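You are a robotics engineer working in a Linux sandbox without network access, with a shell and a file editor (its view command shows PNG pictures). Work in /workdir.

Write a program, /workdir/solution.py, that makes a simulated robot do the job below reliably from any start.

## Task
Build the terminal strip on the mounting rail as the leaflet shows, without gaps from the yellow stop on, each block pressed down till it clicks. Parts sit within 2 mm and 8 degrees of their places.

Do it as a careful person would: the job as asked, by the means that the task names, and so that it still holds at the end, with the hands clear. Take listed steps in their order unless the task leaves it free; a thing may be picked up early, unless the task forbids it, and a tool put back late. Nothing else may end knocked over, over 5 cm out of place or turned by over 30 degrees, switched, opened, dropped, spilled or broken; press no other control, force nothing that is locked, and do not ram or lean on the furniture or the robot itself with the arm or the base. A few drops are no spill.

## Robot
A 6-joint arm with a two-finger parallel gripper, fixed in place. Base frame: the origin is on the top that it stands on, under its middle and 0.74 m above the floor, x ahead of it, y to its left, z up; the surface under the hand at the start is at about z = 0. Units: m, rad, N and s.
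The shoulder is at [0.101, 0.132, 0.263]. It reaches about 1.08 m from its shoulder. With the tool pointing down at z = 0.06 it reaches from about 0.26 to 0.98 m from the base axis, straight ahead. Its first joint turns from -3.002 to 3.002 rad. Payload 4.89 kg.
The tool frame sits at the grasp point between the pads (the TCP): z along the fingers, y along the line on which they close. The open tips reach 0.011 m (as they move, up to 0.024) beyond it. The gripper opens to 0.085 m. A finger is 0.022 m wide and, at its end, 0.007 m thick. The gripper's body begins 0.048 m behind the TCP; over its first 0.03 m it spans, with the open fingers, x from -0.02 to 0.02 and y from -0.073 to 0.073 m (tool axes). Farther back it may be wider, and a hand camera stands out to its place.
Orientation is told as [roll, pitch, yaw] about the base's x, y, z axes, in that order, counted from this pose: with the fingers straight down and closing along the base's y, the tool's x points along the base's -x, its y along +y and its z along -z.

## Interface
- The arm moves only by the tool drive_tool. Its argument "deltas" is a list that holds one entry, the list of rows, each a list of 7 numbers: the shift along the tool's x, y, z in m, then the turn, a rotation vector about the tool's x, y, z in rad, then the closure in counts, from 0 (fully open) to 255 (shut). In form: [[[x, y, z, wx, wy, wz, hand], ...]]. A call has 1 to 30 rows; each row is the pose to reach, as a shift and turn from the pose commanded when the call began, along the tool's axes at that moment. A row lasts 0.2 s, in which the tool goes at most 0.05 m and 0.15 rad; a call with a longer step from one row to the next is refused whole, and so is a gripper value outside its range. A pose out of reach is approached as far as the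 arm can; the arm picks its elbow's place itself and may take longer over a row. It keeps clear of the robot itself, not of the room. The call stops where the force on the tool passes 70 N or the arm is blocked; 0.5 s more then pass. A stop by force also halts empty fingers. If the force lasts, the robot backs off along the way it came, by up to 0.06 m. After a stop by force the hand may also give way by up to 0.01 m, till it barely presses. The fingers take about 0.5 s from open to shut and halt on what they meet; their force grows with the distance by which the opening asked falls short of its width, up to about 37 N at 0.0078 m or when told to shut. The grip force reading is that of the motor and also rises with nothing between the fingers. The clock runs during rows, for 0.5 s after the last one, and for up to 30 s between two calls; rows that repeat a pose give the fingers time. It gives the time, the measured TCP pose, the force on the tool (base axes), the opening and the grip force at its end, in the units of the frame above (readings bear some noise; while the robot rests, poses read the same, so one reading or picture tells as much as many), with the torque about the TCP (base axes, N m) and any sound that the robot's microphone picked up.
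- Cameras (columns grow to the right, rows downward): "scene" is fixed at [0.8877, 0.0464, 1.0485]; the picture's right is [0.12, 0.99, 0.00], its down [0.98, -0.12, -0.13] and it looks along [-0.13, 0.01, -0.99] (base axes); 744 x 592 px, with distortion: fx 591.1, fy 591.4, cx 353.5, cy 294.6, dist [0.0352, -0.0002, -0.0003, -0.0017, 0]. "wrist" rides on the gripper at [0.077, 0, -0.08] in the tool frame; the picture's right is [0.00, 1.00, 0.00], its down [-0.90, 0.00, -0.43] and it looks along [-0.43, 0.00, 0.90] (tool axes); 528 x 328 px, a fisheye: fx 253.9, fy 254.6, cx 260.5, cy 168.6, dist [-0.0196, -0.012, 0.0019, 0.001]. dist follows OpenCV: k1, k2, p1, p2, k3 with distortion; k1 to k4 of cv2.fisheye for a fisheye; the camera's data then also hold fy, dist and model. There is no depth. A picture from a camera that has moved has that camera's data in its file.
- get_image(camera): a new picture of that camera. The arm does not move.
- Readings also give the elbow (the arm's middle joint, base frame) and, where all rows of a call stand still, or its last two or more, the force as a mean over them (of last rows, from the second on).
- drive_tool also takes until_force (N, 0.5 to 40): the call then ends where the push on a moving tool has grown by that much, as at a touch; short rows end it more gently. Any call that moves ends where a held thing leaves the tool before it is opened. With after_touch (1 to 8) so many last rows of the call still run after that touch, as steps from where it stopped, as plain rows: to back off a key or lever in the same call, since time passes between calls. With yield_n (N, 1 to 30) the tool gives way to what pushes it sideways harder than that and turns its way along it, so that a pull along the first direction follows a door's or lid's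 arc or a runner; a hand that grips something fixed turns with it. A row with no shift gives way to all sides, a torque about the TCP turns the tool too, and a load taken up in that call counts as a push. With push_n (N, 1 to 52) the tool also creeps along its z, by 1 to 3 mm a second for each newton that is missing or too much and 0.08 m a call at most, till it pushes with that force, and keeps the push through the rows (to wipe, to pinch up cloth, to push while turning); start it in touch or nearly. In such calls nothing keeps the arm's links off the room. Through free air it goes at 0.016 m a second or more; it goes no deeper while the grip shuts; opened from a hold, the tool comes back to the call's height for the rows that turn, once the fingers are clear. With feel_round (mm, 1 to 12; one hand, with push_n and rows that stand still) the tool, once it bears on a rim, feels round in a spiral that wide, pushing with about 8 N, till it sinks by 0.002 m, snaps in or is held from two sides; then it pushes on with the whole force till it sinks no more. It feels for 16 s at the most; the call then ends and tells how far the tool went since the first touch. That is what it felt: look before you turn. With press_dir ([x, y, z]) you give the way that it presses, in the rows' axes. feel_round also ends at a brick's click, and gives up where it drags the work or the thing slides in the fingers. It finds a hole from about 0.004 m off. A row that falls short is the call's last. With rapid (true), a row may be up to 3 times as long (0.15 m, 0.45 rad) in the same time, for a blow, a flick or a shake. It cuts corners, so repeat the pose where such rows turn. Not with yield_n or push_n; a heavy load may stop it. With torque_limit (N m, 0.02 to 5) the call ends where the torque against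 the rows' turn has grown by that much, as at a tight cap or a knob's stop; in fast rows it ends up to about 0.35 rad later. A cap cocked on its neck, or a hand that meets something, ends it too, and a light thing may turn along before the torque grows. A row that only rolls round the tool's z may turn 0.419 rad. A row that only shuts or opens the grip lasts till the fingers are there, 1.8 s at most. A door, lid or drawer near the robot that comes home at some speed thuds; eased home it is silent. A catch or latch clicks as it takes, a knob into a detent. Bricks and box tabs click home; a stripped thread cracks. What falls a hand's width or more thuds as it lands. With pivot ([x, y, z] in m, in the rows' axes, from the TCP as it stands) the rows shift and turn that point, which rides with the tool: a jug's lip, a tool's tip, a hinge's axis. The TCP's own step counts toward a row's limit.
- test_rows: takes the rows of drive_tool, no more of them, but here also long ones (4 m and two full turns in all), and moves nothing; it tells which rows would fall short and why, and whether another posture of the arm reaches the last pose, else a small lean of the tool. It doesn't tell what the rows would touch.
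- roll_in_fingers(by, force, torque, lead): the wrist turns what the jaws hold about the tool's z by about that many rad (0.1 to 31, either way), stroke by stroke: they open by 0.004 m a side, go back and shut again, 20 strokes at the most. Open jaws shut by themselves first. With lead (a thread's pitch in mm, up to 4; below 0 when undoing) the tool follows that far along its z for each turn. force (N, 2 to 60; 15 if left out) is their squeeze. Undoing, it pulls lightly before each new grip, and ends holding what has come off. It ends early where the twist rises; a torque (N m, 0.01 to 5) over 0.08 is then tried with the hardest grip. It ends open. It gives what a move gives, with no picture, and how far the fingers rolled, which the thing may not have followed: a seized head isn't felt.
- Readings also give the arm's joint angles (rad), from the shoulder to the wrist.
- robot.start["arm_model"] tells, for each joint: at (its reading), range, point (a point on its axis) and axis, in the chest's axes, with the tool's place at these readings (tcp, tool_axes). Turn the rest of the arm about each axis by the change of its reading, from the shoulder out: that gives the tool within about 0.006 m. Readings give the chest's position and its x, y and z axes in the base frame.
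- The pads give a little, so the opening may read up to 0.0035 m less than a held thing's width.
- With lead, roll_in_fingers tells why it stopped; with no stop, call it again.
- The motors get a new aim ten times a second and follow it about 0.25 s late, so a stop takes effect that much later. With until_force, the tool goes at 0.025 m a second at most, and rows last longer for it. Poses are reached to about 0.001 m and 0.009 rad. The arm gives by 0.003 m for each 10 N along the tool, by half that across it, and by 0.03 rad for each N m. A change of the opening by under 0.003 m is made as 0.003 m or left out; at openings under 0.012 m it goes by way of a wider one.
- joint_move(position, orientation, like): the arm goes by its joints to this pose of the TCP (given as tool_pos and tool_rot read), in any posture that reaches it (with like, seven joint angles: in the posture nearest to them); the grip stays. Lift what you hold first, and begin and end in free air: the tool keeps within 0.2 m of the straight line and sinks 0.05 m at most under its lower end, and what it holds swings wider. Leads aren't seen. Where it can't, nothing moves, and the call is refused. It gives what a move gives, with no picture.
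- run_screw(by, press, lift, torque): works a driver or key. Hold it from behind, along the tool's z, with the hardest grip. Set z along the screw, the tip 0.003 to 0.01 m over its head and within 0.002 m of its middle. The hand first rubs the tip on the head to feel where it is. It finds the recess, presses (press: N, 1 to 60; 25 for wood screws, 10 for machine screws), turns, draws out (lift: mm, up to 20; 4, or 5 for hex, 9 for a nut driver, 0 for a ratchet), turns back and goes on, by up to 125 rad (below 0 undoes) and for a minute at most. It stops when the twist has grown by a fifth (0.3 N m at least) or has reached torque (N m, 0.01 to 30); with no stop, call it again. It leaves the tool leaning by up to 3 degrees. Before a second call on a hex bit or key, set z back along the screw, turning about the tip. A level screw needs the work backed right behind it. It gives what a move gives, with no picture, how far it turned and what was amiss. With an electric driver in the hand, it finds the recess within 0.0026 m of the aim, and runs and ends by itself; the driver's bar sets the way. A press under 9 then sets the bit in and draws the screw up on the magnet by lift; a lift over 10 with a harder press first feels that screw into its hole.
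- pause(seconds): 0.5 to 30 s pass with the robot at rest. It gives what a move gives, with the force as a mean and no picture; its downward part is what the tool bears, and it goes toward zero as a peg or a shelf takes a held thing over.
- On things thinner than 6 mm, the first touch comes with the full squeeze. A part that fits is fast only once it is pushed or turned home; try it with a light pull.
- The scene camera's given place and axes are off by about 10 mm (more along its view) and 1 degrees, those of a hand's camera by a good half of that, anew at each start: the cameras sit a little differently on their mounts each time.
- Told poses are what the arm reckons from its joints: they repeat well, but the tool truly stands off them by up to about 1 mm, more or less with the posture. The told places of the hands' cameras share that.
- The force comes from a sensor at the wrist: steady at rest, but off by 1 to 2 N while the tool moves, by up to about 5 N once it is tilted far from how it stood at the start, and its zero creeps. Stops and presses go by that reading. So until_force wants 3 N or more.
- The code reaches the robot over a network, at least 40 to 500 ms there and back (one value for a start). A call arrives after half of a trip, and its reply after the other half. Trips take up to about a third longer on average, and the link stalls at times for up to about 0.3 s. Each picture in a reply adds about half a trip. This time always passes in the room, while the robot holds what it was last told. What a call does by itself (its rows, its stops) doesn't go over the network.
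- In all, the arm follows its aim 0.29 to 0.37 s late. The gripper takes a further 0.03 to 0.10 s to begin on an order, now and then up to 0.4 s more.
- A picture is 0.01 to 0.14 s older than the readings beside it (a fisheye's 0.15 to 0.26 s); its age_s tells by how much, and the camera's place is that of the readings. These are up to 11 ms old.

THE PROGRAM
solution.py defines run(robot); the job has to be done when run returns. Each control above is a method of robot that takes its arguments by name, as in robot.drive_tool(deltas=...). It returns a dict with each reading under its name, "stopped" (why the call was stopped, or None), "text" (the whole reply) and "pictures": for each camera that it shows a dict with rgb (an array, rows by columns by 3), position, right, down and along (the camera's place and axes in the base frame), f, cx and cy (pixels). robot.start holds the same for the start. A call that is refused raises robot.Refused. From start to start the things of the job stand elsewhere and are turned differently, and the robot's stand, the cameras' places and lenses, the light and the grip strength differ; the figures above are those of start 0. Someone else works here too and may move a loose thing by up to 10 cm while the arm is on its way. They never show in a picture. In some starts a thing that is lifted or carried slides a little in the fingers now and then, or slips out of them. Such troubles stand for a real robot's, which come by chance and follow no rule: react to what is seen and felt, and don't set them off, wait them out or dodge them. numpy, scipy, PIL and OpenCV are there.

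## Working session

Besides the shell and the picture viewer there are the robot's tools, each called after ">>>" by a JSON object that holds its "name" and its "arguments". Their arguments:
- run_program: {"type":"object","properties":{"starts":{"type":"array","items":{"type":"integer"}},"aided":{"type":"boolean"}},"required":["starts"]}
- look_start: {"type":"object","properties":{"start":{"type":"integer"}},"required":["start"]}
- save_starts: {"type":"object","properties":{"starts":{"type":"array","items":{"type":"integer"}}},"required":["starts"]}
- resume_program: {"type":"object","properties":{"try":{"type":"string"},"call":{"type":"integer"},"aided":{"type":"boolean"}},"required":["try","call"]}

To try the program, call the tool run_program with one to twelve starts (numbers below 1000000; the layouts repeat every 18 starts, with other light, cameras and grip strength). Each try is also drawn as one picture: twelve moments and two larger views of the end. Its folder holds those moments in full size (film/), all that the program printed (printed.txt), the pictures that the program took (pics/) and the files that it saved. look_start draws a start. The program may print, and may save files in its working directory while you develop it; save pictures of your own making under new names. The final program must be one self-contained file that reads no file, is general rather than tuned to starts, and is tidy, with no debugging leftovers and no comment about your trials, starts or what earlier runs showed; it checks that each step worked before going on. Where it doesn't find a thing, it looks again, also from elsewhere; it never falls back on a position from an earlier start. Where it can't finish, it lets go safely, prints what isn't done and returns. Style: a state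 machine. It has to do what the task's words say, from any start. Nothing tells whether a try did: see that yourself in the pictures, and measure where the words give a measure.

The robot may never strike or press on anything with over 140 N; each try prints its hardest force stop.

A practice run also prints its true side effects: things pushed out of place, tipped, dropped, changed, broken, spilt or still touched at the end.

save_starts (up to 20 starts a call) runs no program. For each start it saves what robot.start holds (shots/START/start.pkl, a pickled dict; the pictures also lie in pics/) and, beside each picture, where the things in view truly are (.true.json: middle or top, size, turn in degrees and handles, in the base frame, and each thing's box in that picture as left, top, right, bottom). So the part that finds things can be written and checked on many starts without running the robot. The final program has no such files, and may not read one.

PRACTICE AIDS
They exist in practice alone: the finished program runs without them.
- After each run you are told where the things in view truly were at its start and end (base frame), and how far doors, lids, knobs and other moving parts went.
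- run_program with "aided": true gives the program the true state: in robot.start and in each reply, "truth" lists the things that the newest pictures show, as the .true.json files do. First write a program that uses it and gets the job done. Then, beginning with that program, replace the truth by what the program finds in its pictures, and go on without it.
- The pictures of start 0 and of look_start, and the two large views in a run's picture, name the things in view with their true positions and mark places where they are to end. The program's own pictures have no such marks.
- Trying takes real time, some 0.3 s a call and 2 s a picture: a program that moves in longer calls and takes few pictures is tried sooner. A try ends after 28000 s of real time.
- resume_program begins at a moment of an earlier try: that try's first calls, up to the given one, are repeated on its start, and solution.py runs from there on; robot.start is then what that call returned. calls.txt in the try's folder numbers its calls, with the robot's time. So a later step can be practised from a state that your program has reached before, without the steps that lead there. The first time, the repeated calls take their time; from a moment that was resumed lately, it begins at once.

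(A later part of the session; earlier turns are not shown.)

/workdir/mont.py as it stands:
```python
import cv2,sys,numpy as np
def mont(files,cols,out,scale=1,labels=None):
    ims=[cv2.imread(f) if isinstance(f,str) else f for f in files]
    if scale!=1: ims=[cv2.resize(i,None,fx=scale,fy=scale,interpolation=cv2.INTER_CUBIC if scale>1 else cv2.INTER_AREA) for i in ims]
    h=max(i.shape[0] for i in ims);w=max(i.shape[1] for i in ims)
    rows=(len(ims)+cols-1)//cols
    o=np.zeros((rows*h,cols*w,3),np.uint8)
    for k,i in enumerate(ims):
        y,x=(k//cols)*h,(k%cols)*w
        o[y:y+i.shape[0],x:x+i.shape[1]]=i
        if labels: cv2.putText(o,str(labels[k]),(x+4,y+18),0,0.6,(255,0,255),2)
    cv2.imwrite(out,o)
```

```bash
cd /workdir; cat src/40_arm.py src/45_route.py src/50_grips.py
```

```text
# ------------------------------------------------------------------- the arm

SHOULDER = np.array([0.06, 0.0, 0.263])     # on the first joint's axis
UPPER_ARM, FOREARM, WRIST_SIDE, WRIST_DROP, WRIST_TO_TCP = 0.425, 0.392, 0.134, 0.1, 0.242
CAMERA_AT = np.array([0.077, 0.0, -0.08])
CAMERA_ALONG = unit(np.array([-0.4326, 0.0, 0.9016]))
FULLY_OPEN = 85.0

# The first joint, the tool's lean in and across the arm's plane, and the last joint; the points
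# through which the links run; and how far (rad) the joints are inside their comfortable ranges.
Posture = namedtuple("Posture", "angles elbow wrist bend head spare")


def posture(T):
    """The elbow-up posture that puts the tool at T, or comes nearest to that."""
    x, z = T[:3, 0], T[:3, 2]
    head = T[:3, 3] - WRIST_TO_TCP * z
    dx, dy, _ = head - SHOULDER
    radius = math.hypot(dx, dy)
    swing = math.atan2(dy, dx) - math.asin(WRIST_SIDE / max(radius, WRIST_SIDE))
    out, side = np.array([[math.cos(swing), math.sin(swing), 0], [-math.sin(swing), math.cos(swing), 0]])
    lean, sway = math.atan2(-z @ out, -z[2]), -math.asin(np.clip(z @ side, -1, 1))
    back = math.sin(lean) * UP - math.cos(lean) * out
    bend = head + WRIST_DROP * back
    wrist = bend - WRIST_SIDE * side
    roll = math.atan2(x @ np.cross(z, back), x @ back)
    ahead, above = (wrist - SHOULDER) @ out, wrist[2] - SHOULDER[2]
    fold = math.acos(np.clip((ahead ** 2 + above ** 2 - UPPER_ARM ** 2 - FOREARM ** 2) / (2 * UPPER_ARM * FOREARM), -1, 1))
    rise = math.atan2(ahead, above) - math.atan2(FOREARM * math.sin(fold), UPPER_ARM + FOREARM * math.cos(fold))
    elbow = SHOULDER + UPPER_ARM * (math.sin(rise) * out + math.cos(rise) * UP)
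    spare = min(5 * (radius - 0.24), 2.8 - abs(swing), fold - 0.27, 2.65 - fold,
                1.5 - abs(rise + fold - lean - 1.6), 1.15 - abs(sway), 2.96 - abs(roll))
    return Posture(np.array([swing, lean, sway, roll]), elbow, wrist, bend, head, spare)


def in_reach(T):
    return posture(T).spare >= 0


def wrist_rotation(swing, lean, sway, roll):
    return (turn(0, 0, swing) @ turn(0, lean, 0) @ turn(-sway, 0, 0) @ pose(TOOL_DOWN) @ turn(0, 0, roll))[:3, :3]


def fingertip(width):
    """How far (mm) the fingertips reach beyond the TCP at this opening (mm)."""
    return math.sqrt(57.5 ** 2 - (width / 2 - 5.7) ** 2) - 33


@functools.lru_cache(maxsize=None)
def finger_shape(narrow, wide):
    """The room that the fingers take while they move between two openings (mm)."""
    tip, root = fingertip(narrow), fingertip(wide)
    pieces = []
    for s in (1, -1):
        pieces += [box(11, (s * narrow / 2, s * (wide / 2 + 7.5)), (tip - 20, tip), "hand"),
                   box(11, (s * narrow / 2, s * (wide / 2 + 14)), (root - 37.5, tip - 20), "hand"),
                   box(14, (s * narrow / 2, s * (wide / 2 + 33)), (-50, tip - 37.5), "hand")]
    return Shape(pieces, 20 * MM)


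PALM = Shape([box(22, 73, (-78, -48), "hand"), box(44, 65, (-170, -78), "hand"), box(48, 48, (-300, -170), "hand"),
              box((44, 104), 20, (-124, -68), "hand"), box((-78, -44), 38, (-148, -82), "hand")], 50 * MM)
LINKS = [Shape([box(radius, radius, (-radius, length / MM + radius), "hand")], 0.1)
         for radius, length in ((62, UPPER_ARM), (55, FOREARM), (58, WRIST_SIDE), (55, WRIST_DROP))]


def hand_things(T, narrow, wide=None):
    return [Thing("hand", finger_shape(round(narrow, 1), round(wide or narrow, 1)), T), Thing("hand", PALM, T)]


def link_things(T):
    stance = posture(T)
    side = unit(stance.bend - stance.wrist)
    ends = [(SHOULDER + 0.138 * side, stance.elbow + 0.138 * side), (stance.elbow, stance.wrist),
            (stance.wrist, stance.bend), (stance.bend, stance.head)]
    things = []
    for shape, (a, b) in zip(LINKS, ends):
        z = unit(b - a)
        x = side if abs(side @ z) < 0.5 else np.cross(side, UP)
        things.append(Thing("arm", shape, pose(np.c_[x, np.cross(z, x), z], a)))
    return things


class Setback(Exception):
    """A step did not work out; the text says how."""


class Unreachable(Setback):
    """The arm has no way to a pose."""


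class Arm:
    """Moves the tool to poses in the base frame.

    Rows count from the commanded pose, which the robot does not tell. A Kalman filter
    keeps track of it from the rows sent and the poses read.
    """

    READING_NOISE = np.diag([0.3 * MM] * 3 + [0.0026] * 3) ** 2

    def __init__(self, robot):
        self.robot = robot
        self.note(robot.start)
        self.closure = self.count_for(self.width)
        self.idle_force = self.force
        self.forget_aim()

    @staticmethod
    def count_for(width):
        return int(np.clip(round((85.3 - width) * 3), 0, 255))

    def note(self, reply):
        self.pose = pose(Rotation.from_euler("xyz", reply["tool_rot"]).as_matrix() @ TOOL_DOWN, reply["tool_pos"])
        self.width = reply["gripper_width"] / MM
        self.force = np.array(reply.get("mean force", reply["contact_force"]), float)
        self.clicked = "snap" in reply["text"] or "click" in reply["text"]
        self.stopped = reply["stopped"]

    def forget_aim(self):
        self.aim, self.doubt = self.pose, 100 * self.READING_NOISE

    def track_aim(self, goal):
        lever = np.eye(6)
        lever[:3, 3:] = np.cross(goal[:3, 3] - self.aim[:3, 3], np.eye(3))
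        self.aim, self.doubt = goal, lever @ self.doubt @ lever.T + 0.02 * self.READING_NOISE
        if np.linalg.norm(self.force - self.idle_force) > 3.5:
            return
        miss = np.r_[self.pose[:3, 3] - goal[:3, 3], rotvec(self.pose @ inv(goal))]
        if miss @ np.linalg.solve(self.doubt + self.READING_NOISE, miss) > 25:
            self.doubt = self.doubt + np.outer(miss, miss) * 10
        gain = self.doubt @ np.linalg.inv(self.doubt + self.READING_NOISE)
        self.aim, self.doubt = nudged(goal, gain @ miss), self.doubt - gain @ self.doubt

    def follow(self, poses, free=False, **guards):
        """Sends these poses as rows; tells whether all of them ran."""
        for first in range(0, len(poses), 30):
            chunk = poses[first:first + 30]
            steps = [inv(self.aim) @ T for T in chunk]
            rows = [[*map(float, step[:3, 3]), *map(float, rotvec(step)), self.closure] for step in steps]
            try:
                self.note(self.robot.drive_tool(deltas=[rows], **guards))
            except self.robot.Refused as refusal:
                raise Setback(f"a move was refused: {refusal}") from refusal
            if self.stopped or "push_n" in guards:
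                self.forget_aim()
                return False
            if free:
                self.idle_force = self.force
            self.track_aim(chunk[-1])
        return True

    def line(self, goal, step=0.02, rest=0, **guards):
        far, angle = apart(self.aim, goal)
        n = max(1, math.ceil(max(far / step, angle / 0.1)))
        return self.follow([between(self.aim, goal, (k + 1) / n) for k in range(n)] + [goal] * rest, **guards)

    def touch(self, goal, force=4.0):
        """Creeps towards the goal till something is met."""
        self.line(goal, step=0.0015, until_force=force)

    def grip(self, width):
        self.closure = self.count_for(width)
        return self.follow([self.aim])

    def feel_round(self, radius, force):
        """Bears down and feels round in a spiral (mm) for a way to sink in."""
        down = [float(c) for c in -UP @ self.aim[:3, :3]]
        self.follow([self.aim] * 3, push_n=force, feel_round=radius, press_dir=down)

    def bearing(self):
        """The force with which the tool bears down."""
        return (self.force - self.idle_force)[2]

    def picture(self, camera):
        return self.robot.get_image(camera=camera)["pictures"][camera]
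# ------------------------------------------------------------ keeping clear

TABLE = Boxes(np.array([[0.6, 0.0, -0.5]]), np.eye(3)[None], np.array([[2.0, 2.0, 0.5]]))
LEAFLET_MARGIN = 0.012
TRAVEL_CLEARANCE = 0.008


def obstacles_of(things):
    return joined([TABLE] + [boxes_of([t], LEAFLET_MARGIN * (t.kind == "leaflet")) for t in things])


def clearance(T, obstacles, narrow, wide=None, load=None, enough=0.02):
    """How far the robot stays from the obstacles with its tool at T.

    The load is a held thing, with its pose in the tool's frame.
    """
    things = hand_things(T, narrow, wide) + link_things(T)
    if load:
        things.append(Thing(load.kind, load.shape, T @ load.T))
    return gap_between(boxes_of(things), obstacles, enough)


def rows_between(A, B):
    """Poses from A to B: straight for the TCP, and the way round that the wrist's joints allow."""
    a, b = posture(A), posture(B)
    n = max(1, math.ceil(apart(A, B)[0] / 0.04))
    while True:
        shares = np.arange(n + 1) / n
        poses = [pose(wrist_rotation(*(a.angles + k * (b.angles - a.angles))), A[:3, 3] + k * (B[:3, 3] - A[:3, 3]))
                 for k in shares]
        widest = max(apart(p, q)[1] for p, q in zip(poses, poses[1:]))
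        if widest < 0.13:
            return poses[1:]
        n = math.ceil(n * widest / 0.125)


def route(A, B, obstacles, width, load=None):
    """Rows from A to B that keep clear of the obstacles, or None."""
    def clear(T):
        return clearance(T, obstacles, width, load=load, enough=TRAVEL_CLEARANCE)

    def via(T, height, reach):
        out = T[:3, 3] - SHOULDER
        out[2] = 0
        return moved(T, UP * max(0, height - T[2, 3]) - unit(out) * max(0, np.linalg.norm(out) - reach))

    needed = min(TRAVEL_CLEARANCE, clear(A), clear(B)) - 0.5 * MM
    spare = min(0.0, posture(A).spare) - 0.03
    ways = [[B]]
    for reach, height in itertools.product((1.2, 0.8, 0.6, 0.42), (0.12, 0.17, 0.24, 0.33, 0.42)):
        ways.append([via(A, height, reach), via(B, height, reach), B])
        ways.append([via(A, height, 1.2), via(A, height, reach), via(B, height, reach), via(B, height, 1.2), B])
    for way in ways:
        if all(posture(T).spare > spare for T in way):
            legs = [rows_between(P, Q) for P, Q in zip([A] + way, way) if max(apart(P, Q)) > 1e-9 or Q is B]
            if all(posture(T).spare > spare and clear(T) >= needed for leg in legs for T in leg):
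                return [T for leg in legs for T in leg + leg[-1:]]
    return None


def viewpoints(target, distance, start, wanted_yaw=None, wanted_pitch=0.0):
    """Tool poses that aim the wrist camera at the target, the handiest first."""
    found = []
    now = posture(start)
    for yaw, pitch in itertools.product(np.radians(np.arange(0, 360, 15)), (0.0, 0.22, 0.44, -0.26, -0.52)):
        rot = (turn(0, 0, yaw) @ turn(0, pitch, 0))[:3, :3] @ TOOL_DOWN
        T = pose(rot, target - rot @ (CAMERA_AT + distance * CAMERA_ALONG))
        stance = posture(T)
        if stance.spare >= 0:
            cost = 2 * abs(pitch - wanted_pitch) + 0.15 * np.abs(stance.angles - now.angles).sum()
            found.append((cost + (0 if wanted_yaw is None else abs(wrap(yaw - wanted_yaw))), T))
    return [T for _, T in sorted(found, key=lambda f: f[0])]
# ------------------------------------------------------------ choosing a grip

PAD_HALF_WIDTH, PAD_LENGTH = 11, 37.5
DEPTHS = (2.5, 4, 5.5, 7, 8.5, 10, 11.5, 13, 15, 18, 22)
SIDESTEPS = (0, 2, -2, 4, -4, 5.5, -5.5, 7, -7, 9, -9, 12, -12)
STEEPEST = math.radians(62)     # the tool's lean from the upright
LEAST_GAP, GOOD_GAP = 0.8 * MM, 2.5 * MM
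PLAYS = ((12, 0.0), (7, 0.3))   # mm by which the jaws open wider than the part, and the cost
RELEASE_PLAY = 7                # mm by which the jaws open to let go
AWKWARD = 8.5                   # a plan that costs more is taken only if nothing else is left
CARRY_HEIGHT = 0.095            # of the lowest point of hand and load

# Grips that differ only in where the pads sit: the tool's axes and the TCPs, in the part's frame.
Family = namedtuple("Family", "width rot tcps costs")
Plan = namedtuple("Plan", "thing hold width opening target cost")


@functools.lru_cache(maxsize=None)
def families_of(kind):
    """Every way to grip the part. Pads that cover much of it, close to its axis, cost least."""
    own = KINDS[kind].shape.boxes
    families = []
    for site, angle in itertools.product(KINDS[kind].sites, np.radians(np.arange(0, 360, 15))):
        y = np.eye(3)[site.axis]
        plane = np.delete(np.eye(3), site.axis, 0)
        z = np.array([math.sin(angle), math.cos(angle)]) @ plane
        x = np.cross(y, z)
        cells = np.meshgrid(*(np.arange(low + 0.25, high, 0.5) for low, high in zip(site.low, site.high)))
        face = np.stack(cells, -1).reshape(-1, 2) @ plane
        centre = y * (site.width / 2 if site.axis == 2 else 0)
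        tips, sides = np.array(list(itertools.product(DEPTHS, SIDESTEPS))).T
        tips, sides = tips + (face @ z).min(), sides + (face @ x).mean()
        covered = (np.abs(face @ x - sides[:, None]) < PAD_HALF_WIDTH) & (face @ z < tips[:, None])
        areas = 0.25 * covered.sum(1)
        off_axis = np.linalg.norm(covered @ face[:, :2], axis=1) / (covered.sum(1) + 1)
        tcps = (np.outer(tips - fingertip(site.width), z) + np.outer(sides, x) + centre) * MM
        costs = 16 / np.sqrt(areas + 1) + 0.1 * off_axis + 0.01 * np.abs(sides - (face @ x).mean())
        costs += 0 if site is KINDS[kind].sites[0] else 1
        for sign in (1, -1):
            rot = np.c_[sign * x, sign * y, z]
            hand = boxes_of(hand_things(pose(rot), site.width + 2.4, site.width + 12))
            good = (areas > 7) & (gaps_between(hand, own, tcps, 2 * MM) > 1.1 * MM)
            if good.any():
                families.append(Family(site.width, rot, tcps[good], costs[good]))
    return families


def lean_of(rot):
    return math.acos(np.clip(-rot[2, 2], -1, 1))


def raised(T, narrow, load=None, least=0.03):
    """T lifted till the hand and its load are at the height for carrying, and by so much at least."""
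    things = hand_things(T, narrow) + ([Thing(load.kind, load.shape, T @ load.T)] if load else [])
    lowest = min(carry(t.T, t.shape.corners)[:, 2].min() for t in things)
    return moved(T, UP * max(least, CARRY_HEIGHT - lowest))


def access_costs(family, T, obstacles, play):
    """What it costs each grip of the family to come straight down on the part at T; inf where it cannot."""
    rot, tcps = T[:3, :3] @ family.rot, carry(T, family.tcps)
    middle = pose(rot, tcps.mean(0))
    if lean_of(rot) > STEEPEST or not in_reach(middle) or not in_reach(moved(middle, 0.08 * UP)):
        return np.full(len(tcps), np.inf)
    hand = boxes_of(hand_things(pose(rot), family.width, family.width + play))
    gaps = gaps_between(hand, obstacles, tcps, GOOD_GAP)
    for height in (0.01, 0.025, 0.05):
        rows = gaps > LEAST_GAP
        if rows.any():
            gaps[rows] = np.minimum(gaps[rows], gaps_between(hand, obstacles, tcps[rows] + height * UP, GOOD_GAP))
    return np.where(gaps > LEAST_GAP, 1.6 * lean_of(rot) + 0.8 * (1 - gaps / GOOD_GAP), np.inf)


def reachable(T, obstacles, narrow, wide, load):
    """Whether the whole arm has room at T and above it, and a way to move straight between the two."""
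    above = raised(T, narrow, load)
    return all(in_reach(P) and clearance(P, obstacles, narrow, wide, enough=2 * MM) > 0.5 * MM for P in (T, above)) \
        and abs(posture(T).angles[3] - posture(above).angles[3]) < 1


def plan_move(thing, targets, others):
    """The cheapest grip that takes the part from where it is to one of the (pose, cost) targets, or None."""
    obstacles = obstacles_of(others)
    options = []
    for family in families_of(thing.kind):
        taking = np.array([family.costs + extra + access_costs(family, thing.T, obstacles, play) for play, extra in PLAYS])
        if np.isfinite(taking).any():
            for target, cost in targets:
                total = cost + taking + 1.5 * access_costs(family, target, obstacles, RELEASE_PLAY)
                p, k = np.unravel_index(total.argmin(), total.shape)
                options.append((total[p, k], family, k, PLAYS[p][0], target))
    for cost, family, k, play, target in sorted(options, key=lambda o: o[0]):
        if not np.isfinite(cost):
            break
        hold = inv(pose(family.rot, family.tcps[k]))
        load = Thing(thing.kind, thing.shape, hold)
        if reachable(thing.T @ inv(hold), obstacles, family.width, family.width + play, load) \
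                and reachable(target @ inv(hold), obstacles, family.width, family.width + RELEASE_PLAY, load):
            return Plan(thing, hold, family.width, family.width + play, target, cost)
    return None


def seat_targets(T):
    """A part fits its seat either way round."""
    return [(T, 0.0), (T @ turn(0, 0, math.pi), 0.0)]


def table_targets(kind, up, spots):
    """Poses that rest the part on these spots of the table, with this direction of its own pointing up."""
    shape = KINDS[kind].shape
    right = pose(Rotation.align_vectors([UP], [up])[0].as_matrix()) @ shift(*-shape.middle)
    rest = shift(z=-carry(right, shape.corners)[:, 2].min()) @ right
    return [(shift(*spot) @ turn(0, 0, yaw) @ rest, 0.3 * k)
            for k, spot in enumerate(spots) for yaw in np.radians(np.arange(0, 360, 45))]


def plan_setting_down(thing, spots, others):
    """A move that stands the part on a free spot, or failing that lays it where it can be stood up from."""
    upright = table_targets(thing.kind, UP, spots)
    plan = plan_move(thing, upright, others)
    if plan and plan.cost < AWKWARD:
        return plan
    ups = [np.array(up, float) for up in ((1, 0, 0), (-1, 0, 0), (0, 1, 0), (0, -1, 0))]
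    targets = []
    for up in sorted(ups, key=lambda up: -up @ thing.T[2, :3])[:1 if abs(thing.T[2, 2]) < 0.7 else 4]:
        for T, _ in table_targets(thing.kind, up, spots[:1]):
            onward = plan_move(Thing(thing.kind, thing.shape, T), upright[:8], others)
            if onward and (plan is None or onward.cost < plan.cost - 1):
                targets.append((T, onward.cost))
    return plan_move(thing, targets, others) or plan


def resting_place(load, width, spots, others):
    """A pose on a free spot in which the part can be stood as it is held, or None."""
    obstacles = obstacles_of(others)
    return next((T for T, _ in table_targets(load.kind, UP, spots)
                 if reachable(T @ inv(load.T), obstacles, width, width + RELEASE_PLAY, load)), None)
```

```bash
cd /workdir; cat src/60_cell.py src/37_parts.py
```

```text
# --------------------------------------------------- what is known of the table

LEAST_MATCH = 0.5       # of a fixture's colours with a picture
LEAST_SUPPORT = 0.42    # of a thing's edges by a picture
PARK_REACH, PARK_HEIGHT = 0.36, 0.38
# Distance, aim along the board, facing (in half turns) and pitch of the views of the board.
BOARD_VIEWS = [(0.3, 0, 0.5, 0), (0.2, -0.06, 0, 0), (0.2, 0.06, 0, 0.44), (0.19, 0.06, 0.5, -0.26),
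               (0.2, 0.06, 1, 0), (0.2, -0.06, 1, 0.44), (0.19, -0.06, -0.5, -0.26)]


def convincing(sighting):
    return sighting.fill > 0 and sighting.support > LEAST_SUPPORT


def measure_fixture(view, name, T, others):
    """Finds a fixture near T in this view alone. Returns its fitted things and their edges, or None."""
    T, score = search_fixture(view, name, near=T)
    things = stocked(name, T)
    marks = fit([view], Freedom(things, 10, (0.02, 0.02, 0.05)), others, (6, 4, 2.5, 1.5))
    print("measure", name, round(score, 2), round(edge_support(marks), 2))
    return (things, marks) if score > 0.8 * LEAST_MATCH and edge_support(marks) > LEAST_SUPPORT else None


class Cell:
    """The arm, its cameras, and the things on the table as last seen."""

    def __init__(self, robot):
        self.arm = Arm(robot)
        self.mounts = {"scene": Mount(), "wrist": Mount()}
        self.fixtures = {}
        self.measured = set()
        self.loose = []
        self.built = {}
        self.held = None
        self.overview = None
        self.just_seen = None
        self.dismissed = []

    def things(self, without=None):
        return [t for t in [*self.fixtures.values(), *self.built.values(), *self.loose] if t is not without]

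    def look(self, camera="wrist"):
        picture = self.arm.picture(camera)
        robot = hand_things(self.arm.pose, self.arm.width)
        if camera == "scene":
            robot += link_things(self.arm.pose)
        return View(picture, self.mounts[camera], robot)

    def travel(self, goals, opening=None):
        """Goes through free air to the first of these poses that a clear way leads to."""
        self.just_seen = None
        obstacles, width = obstacles_of(self.things()), max(self.arm.width, opening or 0)
        for goal in goals:
            if posture(goal).spare > -0.02 and clearance(goal, obstacles, width, load=self.held) > 0:
                rows = route(self.arm.aim, goal, obstacles, width, self.held)
                if rows:
                    if opening:
                        self.arm.closure = self.arm.count_for(opening)
                    if not self.arm.follow(rows + rows[-1:], free=True):
                        raise Setback(f"the move was stopped: {self.arm.stopped}")
                    return
        raise Unreachable("no clear way leads there")

    def look_at(self, target, distance, yaw=None, pitch=0.0):
        obstacles = obstacles_of(self.things())
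        self.travel((T for far in (distance, distance + 0.05, distance + 0.12)
                     for T in viewpoints(target, far, self.arm.aim, yaw, pitch)
                     if clearance(T, obstacles, FULLY_OPEN) >= 0.02), FULLY_OPEN)
        return self.look()

    def park(self, swing=0.0):
        """Lifts the hand and draws it back, out of the scene camera's way."""
        here = self.arm.aim
        if "leaflet" not in self.fixtures:
            self.travel([moved(here, UP * max(0.0, PARK_HEIGHT - here[2, 3])), here])
        bearing = math.atan2(here[1, 3], here[0, 3]) + swing
        self.travel([turn(0, 0, bearing) @ pose(TOOL_DOWN, (PARK_REACH, 0, PARK_HEIGHT))])

    def survey(self, bearing):
        """A view from the hand, held high over the table in this direction."""
        self.travel([turn(0, 0, bearing) @ pose(turn(0, -0.44)[:3, :3] @ TOOL_DOWN, (reach, 0, PARK_HEIGHT))
                     for reach in (0.6, 0.5)], FULLY_OPEN)
        return self.look()

    def sight_fixtures(self, view):
        """Notes roughly where the fixtures stand that this view shows and that are still missing."""
        for name in ("first tray", "second tray", "board", "leaflet"):
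            if name not in self.fixtures:
                T, score = search_fixture(view, name, self.things())
                print("sight", name, round(score, 2))
                if score > LEAST_MATCH:
                    self.fixtures[name] = Thing(name, FIXTURES[name], T)

    def measure_board(self):
        """Looks at the board from all round. This fixes its pose and the wrist camera's mount."""
        board, mount = self.fixtures["board"], Freedom([self.mounts["wrist"]], 8, 0.015)
        stand = Freedom([board], (40, 40, 1), (0.002, 0.002, 0.1))
        yaw, all_marks = heading(board.T), []
        for distance, along, facing, pitch in BOARD_VIEWS:
            view = self.look_at(carry(board.T, (along, 0, 0.02)), distance, yaw + facing * math.pi, pitch)
            found = measure_fixture(view, "board", board.T, [])
            if found:
                all_marks.append(vouched(found[1][0], board))
                for reach in (60, 20, 10):
                    adjust(all_marks, [stand, mount], reach, finest=3)
                print("  board", board.T[:3, 3], heading(board.T), self.mounts["wrist"].T[:3, 3], edge_support(all_marks))
        if len(all_marks) < 4 or edge_support(all_marks) < LEAST_SUPPORT:
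            del self.fixtures["board"]
            raise Setback("the board is not where it seemed to be")

    def measure_tray(self, name):
        tray = self.fixtures[name]
        views = []
        for facing in (0.5, -0.5):
            view = self.look_at(tray.middle, 0.26, heading(tray.T) + facing * math.pi)
            found = measure_fixture(view, name, tray.T, [])
            if found:
                views.append(view)
                tray.T = shift(*found[0][0].T[:2, 3]) @ turn(0, 0, heading(found[0][0].T))
        if not views:
            del self.fixtures[name]
            raise Setback(f"the {name} is not where it seemed to be")
        things = stocked(name, tray.T)
        fit(views, Freedom(things, (5, 5, 1), (0.002, 0.002, 0.03)), [], (4, 2.5, 1.5))
        tray.T = things[0].T
        self.loose += things[1:]

    def align_scene_camera(self, view):
        """Corrects the scene camera's mount by the measured fixtures, then places the leaflet anew."""
        all_marks = []
        for name in ("board", *TRAY_SLOTS):
            T = self.fixtures[name].T
            found = measure_fixture(view, name, T, [])
            if found:
                all_marks += map(vouched, found[1], stocked(name, T))
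        mount = Freedom([view.mount], 20, 0.03)
        for reach in (60, 20, 10):
            adjust(all_marks, [mount], reach, finest=2)
        print("scene", view.mount.T[:3, 3], edge_support(all_marks))
        leaflet = self.fixtures["leaflet"]
        leaflet.T = search_fixture(view, "leaflet", near=leaflet.T)[0]

    def missing(self):
        """The kinds of the parts whose places are not known."""
        have = [t.kind for t in [*self.built.values(), *self.loose, self.held] if t]
        return list((Counter(seat.kind for seat in SEATS) - Counter(have)).elements())

    def in_work_area(self, point):
        return -0.01 < point[2] < 0.13 and np.linalg.norm(point - SHOULDER) < 1.25 and any(
            np.linalg.norm(point - self.fixtures[name].middle) < 0.4 for name in ("board", *TRAY_SLOTS))

    def doubted(self, view, point):
        """The loose parts near the point that the view does not show where they were."""
        return [t for t in self.loose if np.linalg.norm(t.middle - point) < 0.09
                and gainsays(view, t, self.things(without=t))]

    def examine(self, point, kinds):
        """Looks at a point from two sides, and notes the part of these kinds that lies there."""
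        first = self.look_at(point, 0.17)
        doubted = self.doubted(first, point)
        known = [t for t in self.things() if t not in doubted]
        glimpse = max((locate_part(kind, [first], known, point, 0.025) for kind in kinds), key=lambda s: s.score)
        print("glimpse", glimpse.thing.kind, glimpse.thing.middle, glimpse[1:], [t.kind for t in doubted])
        if glimpse.fill < 0 or glimpse.support < 0.4 * LEAST_SUPPORT:
            return False
        point, before = glimpse.thing.middle, unit(first.eye - glimpse.thing.middle)
        obstacles = obstacles_of(self.things())
        self.travel(sorted((T for T in viewpoints(point, 0.17, self.arm.aim)
                            if clearance(T, obstacles, FULLY_OPEN) >= 0.02),
                           key=lambda T: max(0.82, -before @ T[:3, :3] @ CAMERA_ALONG)))
        views = [first, self.look()]
        seen = max((locate_part(kind, views, known, point, 0.02, [glimpse.thing.T] * (kind == glimpse.thing.kind))
                    for kind in kinds), key=lambda s: s.score)
        print("examined", seen.thing.kind, seen.thing.middle, seen.thing.T[2, :3], seen[1:])
        if not convincing(seen):
            return False
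        self.loose.append(seen.thing)
        self.just_seen = seen.thing
        for part in doubted:
            if gap_between(boxes_of([part]), boxes_of([seen.thing])) < -2.5 * MM \
                    or all(gainsays(view, part, self.things(without=part)) for view in views):
                self.loose.remove(part)
        return True

    def follow_hints(self, view, most):
        """Examines up to so many spots of each colour at which this view hints at missing parts."""
        known = self.things()
        evidence = Evidence(view, known)
        hints = [(strength, KINDS[kind].paint, point) for kind in set(self.missing())
                 for strength, point in hints_of(kind, evidence, known) if self.in_work_area(point)]
        tries = Counter()
        for strength, paint, point in sorted(hints, key=lambda hint: -hint[0]):
            alike = {kind for kind in self.missing() if KINDS[kind].paint == paint}
            done = [p for colour, p in self.dismissed if colour == paint]
            done += [t.middle for t in self.loose if KINDS[t.kind].paint == paint and t not in known]
            if alike and tries[paint] < most and all(np.linalg.norm(point - p) > 0.018 for p in done):
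                print("hint", paint, strength, point)
                tries[paint] += 1
                with contextlib.suppress(Unreachable):
                    if self.examine(point, alike):
                        continue
                self.dismissed.append((paint, point))

    def sweep_points(self):
        """Points that cover the work area, when each is looked at from high above."""
        board = self.fixtures["board"].T
        points = [self.fixtures[name].middle for name in ("board", *TRAY_SLOTS)]
        return points + list(carry(board, [(x, y, 0) for x in (-0.4, -0.14, 0.14, 0.4) for y in (-0.2, 0.12)]))

    def free_spots(self):
        """Bare spots of the table, with room round them and in easy reach; the best first."""
        board = self.fixtures["board"].T
        spots = carry(board, [(x, y, 0) for x in np.arange(-0.4, 0.41, 0.02) for y in np.arange(-0.3, 0.21, 0.02)])
        spots[:, 2] = 0
        post = boxes_of([Thing("post", Shape([box(1, 1, (0, 60), "table")]), np.eye(4))])
        room = gaps_between(post, boxes_of(self.things()), spots, 0.13)
        ring = [(r * math.cos(a), r * math.sin(a), 0) for r in (0.02, 0.045) for a in np.arange(8) * math.pi / 4]
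        pixels = self.overview.project(spots[:, None] + ring)
        bare = mismatch(tint(cv2.blur(self.overview.rgb, (3, 3))[self.overview.index(pixels)]), PAINTS["table"]) < 9
        reach = np.linalg.norm(spots[:, :2] - SHOULDER[:2], axis=1)
        scores = (room + 0.5 * (bare & self.overview.shows(pixels)).mean(1) - 0.7 * np.maximum(0, np.abs(reach - 0.6) - 0.08)
                  - 0.1 * np.linalg.norm(spots - board[:3, 3], axis=1) - (room < 0.04))
        return spots[leaders(scores, spots / 0.1, 2)]
# ---------------------------------------------------- finding the loose parts

SIGHT_LINES = unit(np.array([p for p in itertools.product(np.linspace(-1, 1, 7), repeat=3) if max(map(abs, p)) == 1]))
DEEP_SHADE = 2.5        # the mismatch charged for taking a level face to be as dark as an upright one
Skin = namedtuple("Skin", "points normals areas paints visible")


@functools.lru_cache(maxsize=None)
def skin_of(kind):
    """Patches that cover a part, and from which of the sight lines each can be seen."""
    shape = KINDS[kind].shape
    patches = []
    for k, axis, sign in itertools.product(range(len(shape.pieces)), range(3), (-1, 1)):
        low, high = shape.lows[k], shape.highs[k]
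        counts = np.ceil((high - low) / (shape.radius / 7)).astype(int)
        counts[axis] = 1
        cell = (high - low) / counts
        points = low + (np.indices(counts).reshape(3, -1).T + 0.5) * cell
        points[:, axis] = (high if sign > 0 else low)[axis]
        normal, area = sign * np.eye(3)[axis], np.prod(np.delete(cell, axis))
        bare = shape.inside(points)[:, k] & ~shape.inside(points + 2e-5 * normal).any(1) & (area > 2 * MM ** 2)
        patches += [(point, normal, area, shape.pieces[k].paint) for point in points[bare]]
    points, normals, areas, paints = map(np.array, zip(*patches))
    visible = [shape.cast(eye, unit(points - eye))[0] > np.linalg.norm(points - eye, axis=1) - 0.5 * MM
               for eye in shape.middle + SIGHT_LINES * 0.2]
    return Skin(points - shape.middle, normals, areas, paints, np.array(visible))


class Evidence:
    """How much a view's pixels speak for each paint, and against what the known things would show."""

    def __init__(self, view, known, centre=None, radius=None):
        self.view, self.corner, window = view, np.zeros(2, int), np.s_[:, :]
        if centre is not None:
            middle = np.array(view.index(view.project(centre)))[::-1]
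            half = int(radius / view.pixel_size(centre))
            self.corner = np.maximum(middle - half, 0)
            window = np.s_[self.corner[1]:middle[1] + half, self.corner[0]:middle[0] + half]
        self.tints = tint(cv2.GaussianBlur(view.rgb[window], (0, 0), 0.6))
        self.valid, self.maps = view.valid[window], {}
        hits = view.rendered(known, window)
        self.far, self.thing = hits.far, hits.thing
        self.expected = np.full(self.valid.shape, 12.0, np.float32)
        for colour in PAINTS.values():
            painted = (hits.colour == colour).all(-1)
            there, upright = (cv2.dilate(mask.astype(np.uint8), np.ones((3, 3), np.uint8)) > 0
                              for mask in (painted, painted & (hits.normal[..., 2] < 0.7)))
            unlike = np.minimum(mismatch(self.tints[there], colour, LEVEL_LIGHTS),
                                mismatch(self.tints[there], colour, UPRIGHT_LIGHTS) + DEEP_SHADE * ~upright[there])
            self.expected[there] = np.minimum(self.expected[there], unlike)

    def of(self, paint, level=True):
        """From -1 to 1 for each pixel, for a level or an upright face of this paint."""
        if (paint, level) not in self.maps:
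            unlike = mismatch(self.tints, PAINTS[paint], LEVEL_LIGHTS if level else UPRIGHT_LIGHTS)
            self.maps[paint, level] = np.tanh((self.expected - np.minimum(unlike, 12)) / 5) * self.valid
        return self.maps[paint, level]

    def index(self, points):
        pixels = np.rint(self.view.project(points)).astype(int) - self.corner
        height, width = self.valid.shape
        return np.clip(pixels[..., 1], 0, height - 1), np.clip(pixels[..., 0], 0, width - 1)

    def cover(self, kind, rots, middles, blur):
        """For each pose of the part: the evidence summed over the area that it shows, and that area."""
        skin = skin_of(kind)
        towards = np.einsum("nji,nj->ni", rots, unit(self.view.eye - middles))
        weights = np.maximum(towards @ skin.normals.T, 0) * skin.areas * skin.visible[(towards @ SIGHT_LINES.T).argmax(1)]
        n, k = np.nonzero(weights)
        points = middles[n] + np.einsum("nij,nj->ni", rots[n], skin.points[k])
        index = self.index(points)
        weights = weights[n, k] * (np.linalg.norm(points - self.view.eye, axis=1) < self.far[index] + 4 * MM)
        values, levelness = np.zeros(len(n)), np.clip(1.4 * (rots[:, 2] @ skin.normals.T)[n, k] - 0.2, 0, 1)
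        for paint, level in itertools.product(set(skin.paints), (True, False)):
            field = cv2.GaussianBlur(self.of(paint, level), (0, 0), blur / self.view.pixel_size(middles[0]))
            values += field[index] * (skin.paints == paint)[k] * (levelness if level else 1 - levelness)
        return np.bincount(n, weights * values, len(rots)), np.bincount(n, weights * self.valid[index], len(rots))


class Ground:
    """The heights of the known things round a point."""

    def __init__(self, known, centre, radius):
        self.size = 2 * int(radius / MM) + 1
        self.corner = centre[:2] - self.size // 2 * MM
        spots = self.corner + np.indices((self.size, self.size)).reshape(2, -1).T * MM
        eye = centre + 30 * UP
        rays = unit(np.c_[spots, np.zeros(len(spots))] - eye)
        hits = cast(known, eye, rays)
        heights = np.where(hits.thing < 0, 0, eye[2] + rays[:, 2] * hits.far).reshape(self.size, self.size)
        self.low, self.high = cv2.erode(heights, np.ones((5, 5))), cv2.dilate(heights, np.ones((5, 5)))

    def index(self, points):
        return tuple(np.moveaxis(np.clip(np.rint((points[..., :2] - self.corner) / MM), 0, self.size - 1).astype(int), -1, 0))

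    @staticmethod
    def hull(kind):
        shape = KINDS[kind].shape
        return np.vstack([skin_of(kind).points[::2], shape.corners - shape.middle])

    def lowered(self, kind, rots, middles):
        """The middles at which the part touches the ground in these attitudes."""
        points = middles[:, None] + self.hull(kind) @ rots.transpose(0, 2, 1)
        return middles + np.outer((self.low[self.index(points)] - points[..., 2]).max(1), UP)

    def bears(self, thing):
        """From 0 to 1, how likely the part is to rest like this. It may lie on something unknown."""
        points = thing.middle + self.hull(thing.kind) @ thing.T[:3, :3].T
        sunk = max(0, (self.low[self.index(points)] - points[:, 2]).max())
        room = points[:, 2] - self.high[self.index(points)]
        afloat = max(0, room.min())
        touching = (points[room < afloat + 1.5 * MM, :2] - thing.middle[:2]) / MM
        overhang = max(0, -cv2.pointPolygonTest(cv2.convexHull(touching.astype(np.float32)), (0, 0), True)) * MM
        return (0.6 + 0.4 / (1 + (afloat / 0.004) ** 2 + (overhang / 0.006) ** 2)) / (1 + (sunk / 0.005) ** 2)


def attitudes(steps):
    """Rotations that point the part's axes, mixed in these steps, upward (half turns about its z aside)."""
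    signed = sorted({*steps, *(-s for s in steps)})
    ups = [p for p in itertools.product(steps, signed, signed) if max(map(abs, p)) == 1 and (p[0] > 0 or p[1] >= 0)
           and (len(steps) > 2 or sum(map(abs, p)) == 1)]
    rights = [Rotation.align_vectors([UP], [unit(np.array(up, float))])[0] for up in ups]
    return np.array([(Rotation.from_rotvec(yaw * UP) * right).as_matrix()
                     for right in rights for yaw in np.radians(np.arange(0, 360, 15))])


RESTING, LEANING = attitudes((0, 1)), attitudes((0, 0.4, 1))
Sighting = namedtuple("Sighting", "thing score fill support")


def best_poses(kind, evidences, rots, middles, freedom, count, ground=None):
    """Climbs from these poses to those that the colours favour most, by random steps within the freedom."""
    random = np.random.default_rng(0)
    for blur, keep, share in ((2.5, 10 * count, 1), (2, 6 * count, 0.7), (1.5, 4 * count, 0.5), (1, 2 * count, 0.35),
                              (1, count, 0.25), (0.7, count, 0.15), (0.7, count, 0)):
        if ground:
            middles = ground.lowered(kind, rots, middles)
        scores = sum(e.cover(kind, rots, middles, blur * MM)[0] for e in evidences)
        across = np.einsum("ni,nj->nij", rots[:, :, 0], rots[:, :, 0]).reshape(-1, 9)
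        best = leaders(scores, np.c_[middles / 0.008, rots[:, :, 2] / 0.45, across / 0.6], keep)
        steps = random.normal(size=(240 * count // keep, len(best), 6)) * freedom.spread * share
        steps[0] = 0
        turns = Rotation.from_rotvec(steps[..., 3:].reshape(-1, 3) @ freedom.axes.T).as_matrix()
        rots = turns @ np.tile(rots[best], (len(steps), 1, 1))
        middles = (middles[best] + steps[..., :3] @ freedom.axes.T).reshape(-1, 3)
    return [pose(rot, middle) @ shift(*-KINDS[kind].shape.middle) for rot, middle in zip(rots, middles[:len(best)])]


def judged(thing, evidences, known, shifts, turns, axes=None, reaches=(3, 2, 1.5)):
    """Fits the part to the edges, and tells how well colours and edges then bear it out."""
    marks = fit([e.view for e in evidences], Freedom([thing], shifts, turns, axes), known, reaches)
    total, area = np.sum([e.cover(thing.kind, thing.T[None, :3, :3], thing.middle[None], 0.5 * MM)
                          for e in evidences], axis=0)[:, 0]
    support = edge_support(marks)
    return Sighting(thing, max(total + 0.15 * area, 0) * support ** 1.5, total / (area + 1e-5), support)


def locate_part(kind, views, known, near, within, guesses=()):
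    """The best sighting of a part that lies, stands or leans near this point."""
    shape, paint = KINDS[kind].shape, KINDS[kind].paint
    evidences = [Evidence(view, known, near, within + shape.radius + 0.015) for view in views]
    ground = Ground(known, near, within + shape.radius + 0.01)
    steps = np.arange(-within, within + MM, 2 * MM)
    grid = np.stack(np.meshgrid(near[0] + steps, near[1] + steps, np.arange(2 * MM, 1.6 * shape.radius, 3 * MM)), -1)
    grid = grid.reshape(-1, 3)
    grid[:, 2] += ground.low[ground.index(grid)]
    blobs = [cv2.GaussianBlur(np.maximum(e.of(paint), 0), (0, 0), 0.3 * shape.radius / e.view.pixel_size(near))[e.index(grid)]
             for e in evidences]
    spots = grid[leaders(np.prod(np.array(blobs) + 0.02, axis=0), grid[:, :2] / (0.45 * shape.radius), 5)]
    sightings = []

    def attempt(poses, rise, tilt, favour):
        for T in poses:
            seen = judged(Thing(kind, shape, T), evidences, known, (3, 3, rise), (tilt, tilt, 0.15), reaches=(4, 3, 2, 1.5))
            sightings.append(seen._replace(score=seen.score * favour * ground.bears(seen.thing)))
        return max(sightings, key=lambda s: s.score)

    def starts(rots, middles, tilt, ground):
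        return best_poses(kind, evidences, np.tile(rots, (len(middles), 1, 1)), np.repeat(middles, len(rots), 0),
                          Freedom([], 4, (tilt, tilt, 0.2)), 4, ground)

    best = attempt(starts(RESTING, spots, 0.001, ground), 0.1, 0.001, 1.0)
    best = attempt([best.thing.T, *guesses, *starts(LEANING, spots[:1], 0.15, ground)], 0.3, 0.15, 0.8)
    if len(views) > 1:
        afloat = starts(LEANING, spots[:1], 0.15, None) if best.support < 0.6 else []
        best = attempt([best.thing.T, *afloat], 4, 0.15, 0.78)
    return best


def relocate_part(thing, view, known):
    """The best sighting of a part close to where it was, and resting as it did."""
    evidences = [Evidence(view, known, thing.middle, thing.shape.radius + 0.025)]
    freedom = Freedom([], (2, 2, 0.01), (0.001, 0.001, 0.06))
    poses = best_poses(thing.kind, evidences, thing.T[None, :3, :3], thing.middle[None], freedom, 1)
    return max((judged(Thing(thing.kind, thing.shape, T), evidences, known, (3, 3, 0.05), (0.001, 0.001, 0.1))
                for T in [thing.T] + poses), key=lambda s: s.score)


def gainsays(view, thing, known):
    """Whether the view should show the part's edges, and does not."""
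    marks = fit([view], Freedom([Thing(thing.kind, thing.shape, thing.T)], (1, 1, 0.1), 0.005), known, (2, 1.5))
    return len(marks[0].weights) > 15 and edge_support(marks) < 0.3


def locate_held(load, view, tool, known, way):
    """The best sighting of the part in the hand, which may have slid this way (tool axes).

    The wrist camera hardly shows a shift along its line of sight, so only that one way is left free.
    """
    axes = tool[:3, :3] @ np.c_[np.cross((0, 1, 0), way), (0, 1, 0), way]
    evidences = [Evidence(view, known, carry(tool, load.middle), load.shape.radius + 0.03)]
    sightings = []
    for slide in (0, -2, 2, 4, 6, 8, 10, 12.5, 15):
        thing = Thing(load.kind, load.shape, tool @ shift(*slide * MM * way) @ load.T)
        seen = judged(thing, evidences, known, (0.01, 0.01, 1), 1e-4, axes, (2, 1.5))
        sightings.append(seen._replace(score=seen.support + 0.3 * seen.fill - 0.005 * abs(slide)))
    return max(sightings, key=lambda s: s.score)


def hints_of(kind, evidence, known):
    """Points at which a view shows a patch of the part's colour that nothing known explains, with strengths."""
    view, shape = evidence.view, KINDS[kind].shape
    size = 0.22 * shape.radius / view.pixel_size(view.at_height(view.K[:2, 2], 0)[0])
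    unread = [k for k, thing in enumerate(known + view.robot) if thing.kind in ("leaflet", "hand", "arm")]
    free = cv2.dilate(np.isin(evidence.thing, unread).astype(np.uint8), np.ones((9, 9), np.uint8)) == 0
    field = np.maximum(np.maximum(*(evidence.of(KINDS[kind].paint, level) for level in (True, False))) - 0.2, 0)
    field = (cv2.GaussianBlur(field * free, (0, 0), size) - 1.3 * cv2.GaussianBlur(field, (0, 0), 5 * size)) * free
    pixels = peaks(field, 4 * size, 6, 0.04)
    if len(pixels) == 0:
        return []
    index = view.index(pixels)
    rays = view.rays(pixels)
    points = view.eye + rays * (np.minimum(evidence.far[index], 2.0) - 0.7 * shape.radius)[:, None]
    return list(zip(field[index], points))
```

```bash
cd /workdir; cat dev/r_dev.py dev/r_drop.py dev/L.py dev/lg.sh dev/t_plan.py; ls runs/020_start6 runs/020_start6/* | head -40
```

```text
import pickle, time, builtins
np.set_printoptions(suppress=True,precision=2,linewidth=200,legacy='1.25')
LOG=open('log.txt','w'); N=[0,0]
def _f(x):
    if isinstance(x,(float,np.floating)): return '%.3g'%x
    if isinstance(x,tuple): return ' '.join(map(_f,x))
    if isinstance(x,np.ndarray) and np.abs(x).max()<1.3: return np.array2string(x,precision=3)
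    return str(x)
def print(*a):
    builtins.print('#%d'%N[0],*map(_f,a),file=LOG,flush=True)
    if str(a[0]).startswith(('Setback','Not done','The terminal')): builtins.print('#%d'%N[0],*a)
_run=run
def run(robot):
    log=[]; box={}; last={}
    STD=('clock','tool_pos','tool_rot','contact_force','wrist_torque','gripper_width','grasp_force','joint angles','elbow','mean force','chest position','chest axes',"joints allow a turn about the tool's z of")
    def watch(r):
        for t in r.get('truth',[]):
            if t['centre'][2]>0.1: continue
            key=[k for k in last if k[0]==t['name'] and np.linalg.norm(np.array(k[1])-t['centre'])<0.0025]
            if not key and N[1]>1 and not any(np.linalg.norm(b.middle-t['centre'])<0.0016 for b in box['job'].cell.built.values()): print('   TRUTH',t['name'],t['centre'],t['yaw'],t['tilt'])
            last[t['name'],tuple(t['centre'])]=1
    def gi(camera):
        r=robot.get_image(camera=camera); N[0]+=1; N[1]+=1; c=box['job'].cell; watch(r)
        if c.held and r.get('truth'):
            m=carry(c.arm.pose,c.held.middle); t=min(r['truth'],key=lambda t:np.linalg.norm(m-t['centre']))
            print('   INHAND',t['name'],np.round((t['centre']-m)@c.arm.pose[:3,:3]/MM,1)+0.0,'tilt',t['tilt'],round(math.degrees(math.acos(min(1,(c.arm.pose@c.held.T)[2,2])))))
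        pic=dict(r['pictures'][camera]); pic['rgb']=cv2.imencode('.png',np.ascontiguousarray(pic['rgb']))[1]
        log.append(dict(call=N[0],camera=camera,picture=pic,truth=r.get('truth'),pose=c.arm.pose,width=c.arm.width,mount=c.mounts[camera].T,
            things=[(t.kind,t.T) for t in c.things()],held=c.held and (c.held.kind,c.held.T)))
        return r
    def dt(**k):
        r=robot.drive_tool(**k); N[0]+=1
        extra=[x for x in r['text'].split('\n') if x.split(':')[0] not in STD]
        if extra or r['stopped']: print('   reply',r['clock'],[x[:150] for x in extra],'F',r['contact_force'],'w',r['gripper_width'])
        return r
    class R:
        start=robot.start; Refused=robot.Refused; get_image=staticmethod(gi); drive_tool=staticmethod(dt)
    box['job']=job=globals().get('TestJob',Job)(R)
    try: job.run()
    finally:
        pickle.dump(log,open('views.pkl','wb')); print('cpu',time.process_time())
        pickle.dump(job.cell.fixtures['board'].T if 'board' in job.cell.fixtures else None,open('board.pkl','wb'))


class TestJob(Job):
    """drops each chosen part once, somewhere on its way"""
    def __init__(self, robot):
        super().__init__(robot)
        self.rng=np.random.default_rng(int(abs(robot.start['pictures']['scene']['position'][0])*1e6)+DROPSEED)
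        self.todo=set(self.rng.choice(16,NDROP,replace=False))
    def carry(self):
        cell,arm=self.cell,self.arm
        if self.seat in self.todo and self.bound_for_seat():
            self.todo.remove(self.seat)
            goal=raised(self.tool_at_target(), self.plan.width, cell.held)
            rows=route(arm.aim,goal,obstacles_of(cell.things()),arm.width,cell.held)
            k=self.rng.integers(0,len(rows))
            rows=rows[:k+3]; n=min(k,28)
            if k>n: arm.follow(rows[:k-n]); rows=rows[k-n:]
            steps=[inv(arm.aim)@T for T in rows[:30]]
            r=[[*map(float,s[:3,3]),*map(float,rotvec(s)),255 if j<n else arm.count_for(self.plan.width+20)] for j,s in enumerate(steps)]
            r+=r[-1:]*(len(r)<30)
            r[-1][6]=arm.count_for(self.plan.width+20)
            arm.note(arm.robot.drive_tool(deltas=[r])); arm.forget_aim(); arm.grip(0)
            print('DROPPED',cell.held.kind,arm.pose[:3,3])
            self.check_grip()
        return super().carry()
NDROP=6; DROPSEED=0
import glob,pickle,json,sys,os,time
sys.path.insert(0,'/workdir')
from mont import mont
for _f in sorted(glob.glob('/workdir/src/*.py')): exec(compile(open(_f).read(),_f,'exec'))
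np.set_printoptions(suppress=True,precision=2,linewidth=160)
def start(s): return pickle.load(open(f'/workdir/shots/{s}/start.pkl','rb'))
def truth(s): return json.load(open(f'/workdir/shots/{s}/pics/000_scene.true.json'))['things']
def true_trays(s):
    t=truth(s); out={}
    part=[x for x in t if x['name']=='partition plate'][0]
    for name in TRAY_SLOTS:
        best=None
        for b in [x for x in t if x['name']=='blue terminal']:
            sl=[q for q in TRAY_SLOTS[name] if q[2]=='blue terminal'][0]
            T=shift(*b['centre'][:2])@turn(0,0,np.radians(b['yaw']))@shift(-sl[0]*MM,-sl[1]*MM)
            e=0;A=[];Bq=[]
            for x,y,k in TRAY_SLOTS[name]:
                p=carry(T,[x*MM,y*MM,0])[:2]; c=min((q for q in t if q['name']==k),key=lambda q:np.linalg.norm(q['centre'][:2]-p))
                e+=np.linalg.norm(c['centre'][:2]-p); A.append(complex(x,y)*MM);Bq.append(complex(*c['centre'][:2]))
            if best is None or e<best[0]:
                A=np.array(A);Bq=np.array(Bq); a=np.angle(((Bq-Bq.mean())*np.conj(A-A.mean())).sum()); o=Bq.mean()-A.mean()*np.exp(1j*a)
                best=(e,shift(o.real,o.imag)@turn(0,0,a))
        out[name]=best[1]
    return out
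def bgr(v): return np.clip(v.rgb,0,255).astype(np.uint8)[...,::-1].copy()
def wire(im,v,things,sc=1,off=(0,0),col=(255,0,255)):
    for th in things:
        P=carry(th.T,th.shape.points); d=P-v.eye; far=np.linalg.norm(d,axis=1)
        h=cast(things,v.eye,d/far[:,None]); uv=(v.project(P[h.far>far-0.001])-off+0.5)*sc-0.5
        uv=np.rint(uv).astype(int); ok=(uv>=0).all(1)&(uv[:,0]<im.shape[1])&(uv[:,1]<im.shape[0])
        im[uv[ok,1],uv[ok,0]]=col
    return im
class Data:
        d=pickle.load(open(path,'rb')); s.mounts={}
        for k,T in d['mounts'].items(): s.mounts[k]=Mount(); s.mounts[k].T=T
        s.fix={k:Thing(k,FIXTURES[k],T) for k,T in d['fix'].items()}; s.log=d['log']; s.views=[]; s.truth={}
        for cam,r in s.log:
            robot=hand_things(r['pose'],r['width'])+(link_things(r['pose']) if cam=='scene' else [])
            s.views.append(View(r['pictures'][cam],s.mounts[cam],robot))
            for t in r.get('truth',[]): s.truth[(t['name'],round(t['centre'][0],2),round(t['centre'][1],2))]=t
        s.blocks=[b for n in TRAY_SLOTS for b in stocked(n,s.fix[n].T)[1:]]
        s.small=[t for t in s.truth.values() if 'jumper' in t['name'] or 'marker' in t['name']]
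    def things(s): return list(s.fix.values())+s.blocks
KN={'jumper bridge':'jumper','white group marker':'white marker','yellow group marker':'yellow marker'}
def crop(v,p,r=40,sc=2,things=None):
    c=np.rint(v.project(np.array(p))).astype(int); im=cv2.copyMakeBorder(bgr(v),r,r,r,r,0); c=np.clip(c,0,[v.width,v.height])
    im=cv2.resize(im[c[1]:c[1]+2*r,c[0]:c[0]+2*r],None,fx=sc,fy=sc,interpolation=cv2.INTER_CUBIC)
    if things: wire(im,v,things,sc,c-r)
    return im
class Run:
    def __init__(s,name):
        s.dir=sorted(glob.glob(f'/workdir/runs/{name}*'))[-1] if not os.path.isdir(f'/workdir/runs/{name}') else f'/workdir/runs/{name}'
        s.log={e['call']:e for e in pickle.load(open(s.dir+'/views.pkl','rb'))}
    def view(s,call,final=False):
        e=s.log[call]; pic=dict(e['picture']); pic['rgb']=cv2.imdecode(pic['rgb'],1); m=Mount(); m.T=e['mount']
        if final: m.T=[x for x in s.log.values() if x['camera']==e['camera']][-1]['mount']
        robot=hand_things(e['pose'],e['width'])+(link_things(e['pose']) if e['camera']=='scene' else [])
        return View(pic,m,robot)
    def things(s,call): return [Thing(k,FIXTURES[k] if k in FIXTURES else KINDS[k].shape,T) for k,T in s.log[call]['things']]
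    def held(s,call):
        k,T=s.log[call]['held']; return Thing(k,KINDS[k].shape,T)
#!/bin/bash
# lg.sh RUN from to
awk -v a=$2 -v b=$3 '{n=substr($1,2)+0} (n>=a&&n<=b)' /workdir/runs/$1/log.txt | grep -v STATE | sed 's/stopped in row \([0-9]*\): the force on the tool changed.*\] F/touch row \1 F/; s/terminal//; s/  */ /g' | cut -c1-${4:-150}
from L import *
def desc(p,T):
    if p is None: return 'NONE'
    g=inv(p.hold); return f"w{p.width} o{p.opening} tcp {g[:3,3]*1e3} lean {np.degrees(lean_of((T@g)[:3,:3])):.0f}/{np.degrees(lean_of((p.target@g)[:3,:3])):.0f} cost {p.cost:.1f}"
for s in map(int,sys.argv[1:]):
    D=Data(f'../runs/013_start{s}/survey.pkl'); th=D.things(); loose=list(D.blocks)
    for k,t in enumerate(D.small[:4]):
        loose.append(locate_part(KN[t['name']],D.views[12+2*k:14+2*k],th,np.array(t['centre']),0.02).thing)
    built=[]; B=D.fix['board'].T
    for i,seat in enumerate(SEATS):
        t0=time.time(); S=B@seat.T; tg=[(S,0),(S@turn(0,0,np.pi),0)]
        c=[t for t in loose if t.kind==seat.kind]
        ps=[plan_move(t,tg,list(D.fix.values())+built+[o for o in loose if o is not t]) for t in c]
        ok=[p for p in ps if p]; p=min(ok,key=lambda p:p.cost) if ok else None; t=p.thing if p else c[0]
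        if s==0 or p is None or p.cost>3.2 or i>11: print(s,i,seat.kind,desc(p,t.T),'up',t.T[2,:3],'r %.2f'%np.linalg.norm(t.T[:2,3]),'%.1fs'%(time.time()-t0))
        loose.remove(t); built.append(Thing(t.kind,t.shape,S))
runs/020_start6/board.pkl
runs/020_start6/calls.txt
runs/020_start6/film.png
runs/020_start6/log.txt
runs/020_start6/printed.txt
runs/020_start6/solution.py
runs/020_start6/views.pkl

runs/020_start6:
board.pkl
calls.txt
film
film.png
log.txt
pics
printed.txt
solution.py
views.pkl

runs/020_start6/film:
00_0s.png
01_62s.png
02_111s.png
03_178s.png
04_281s.png
05_437s.png
06_609s.png
07_774s.png
08_886s.png
09_1026s.png
10_1115s.png
11_1233s.png

runs/020_start6/pics:
000_scene.json
000_scene.png
000_wrist.json
000_wrist.png
003_scene.json
003_scene.png
```

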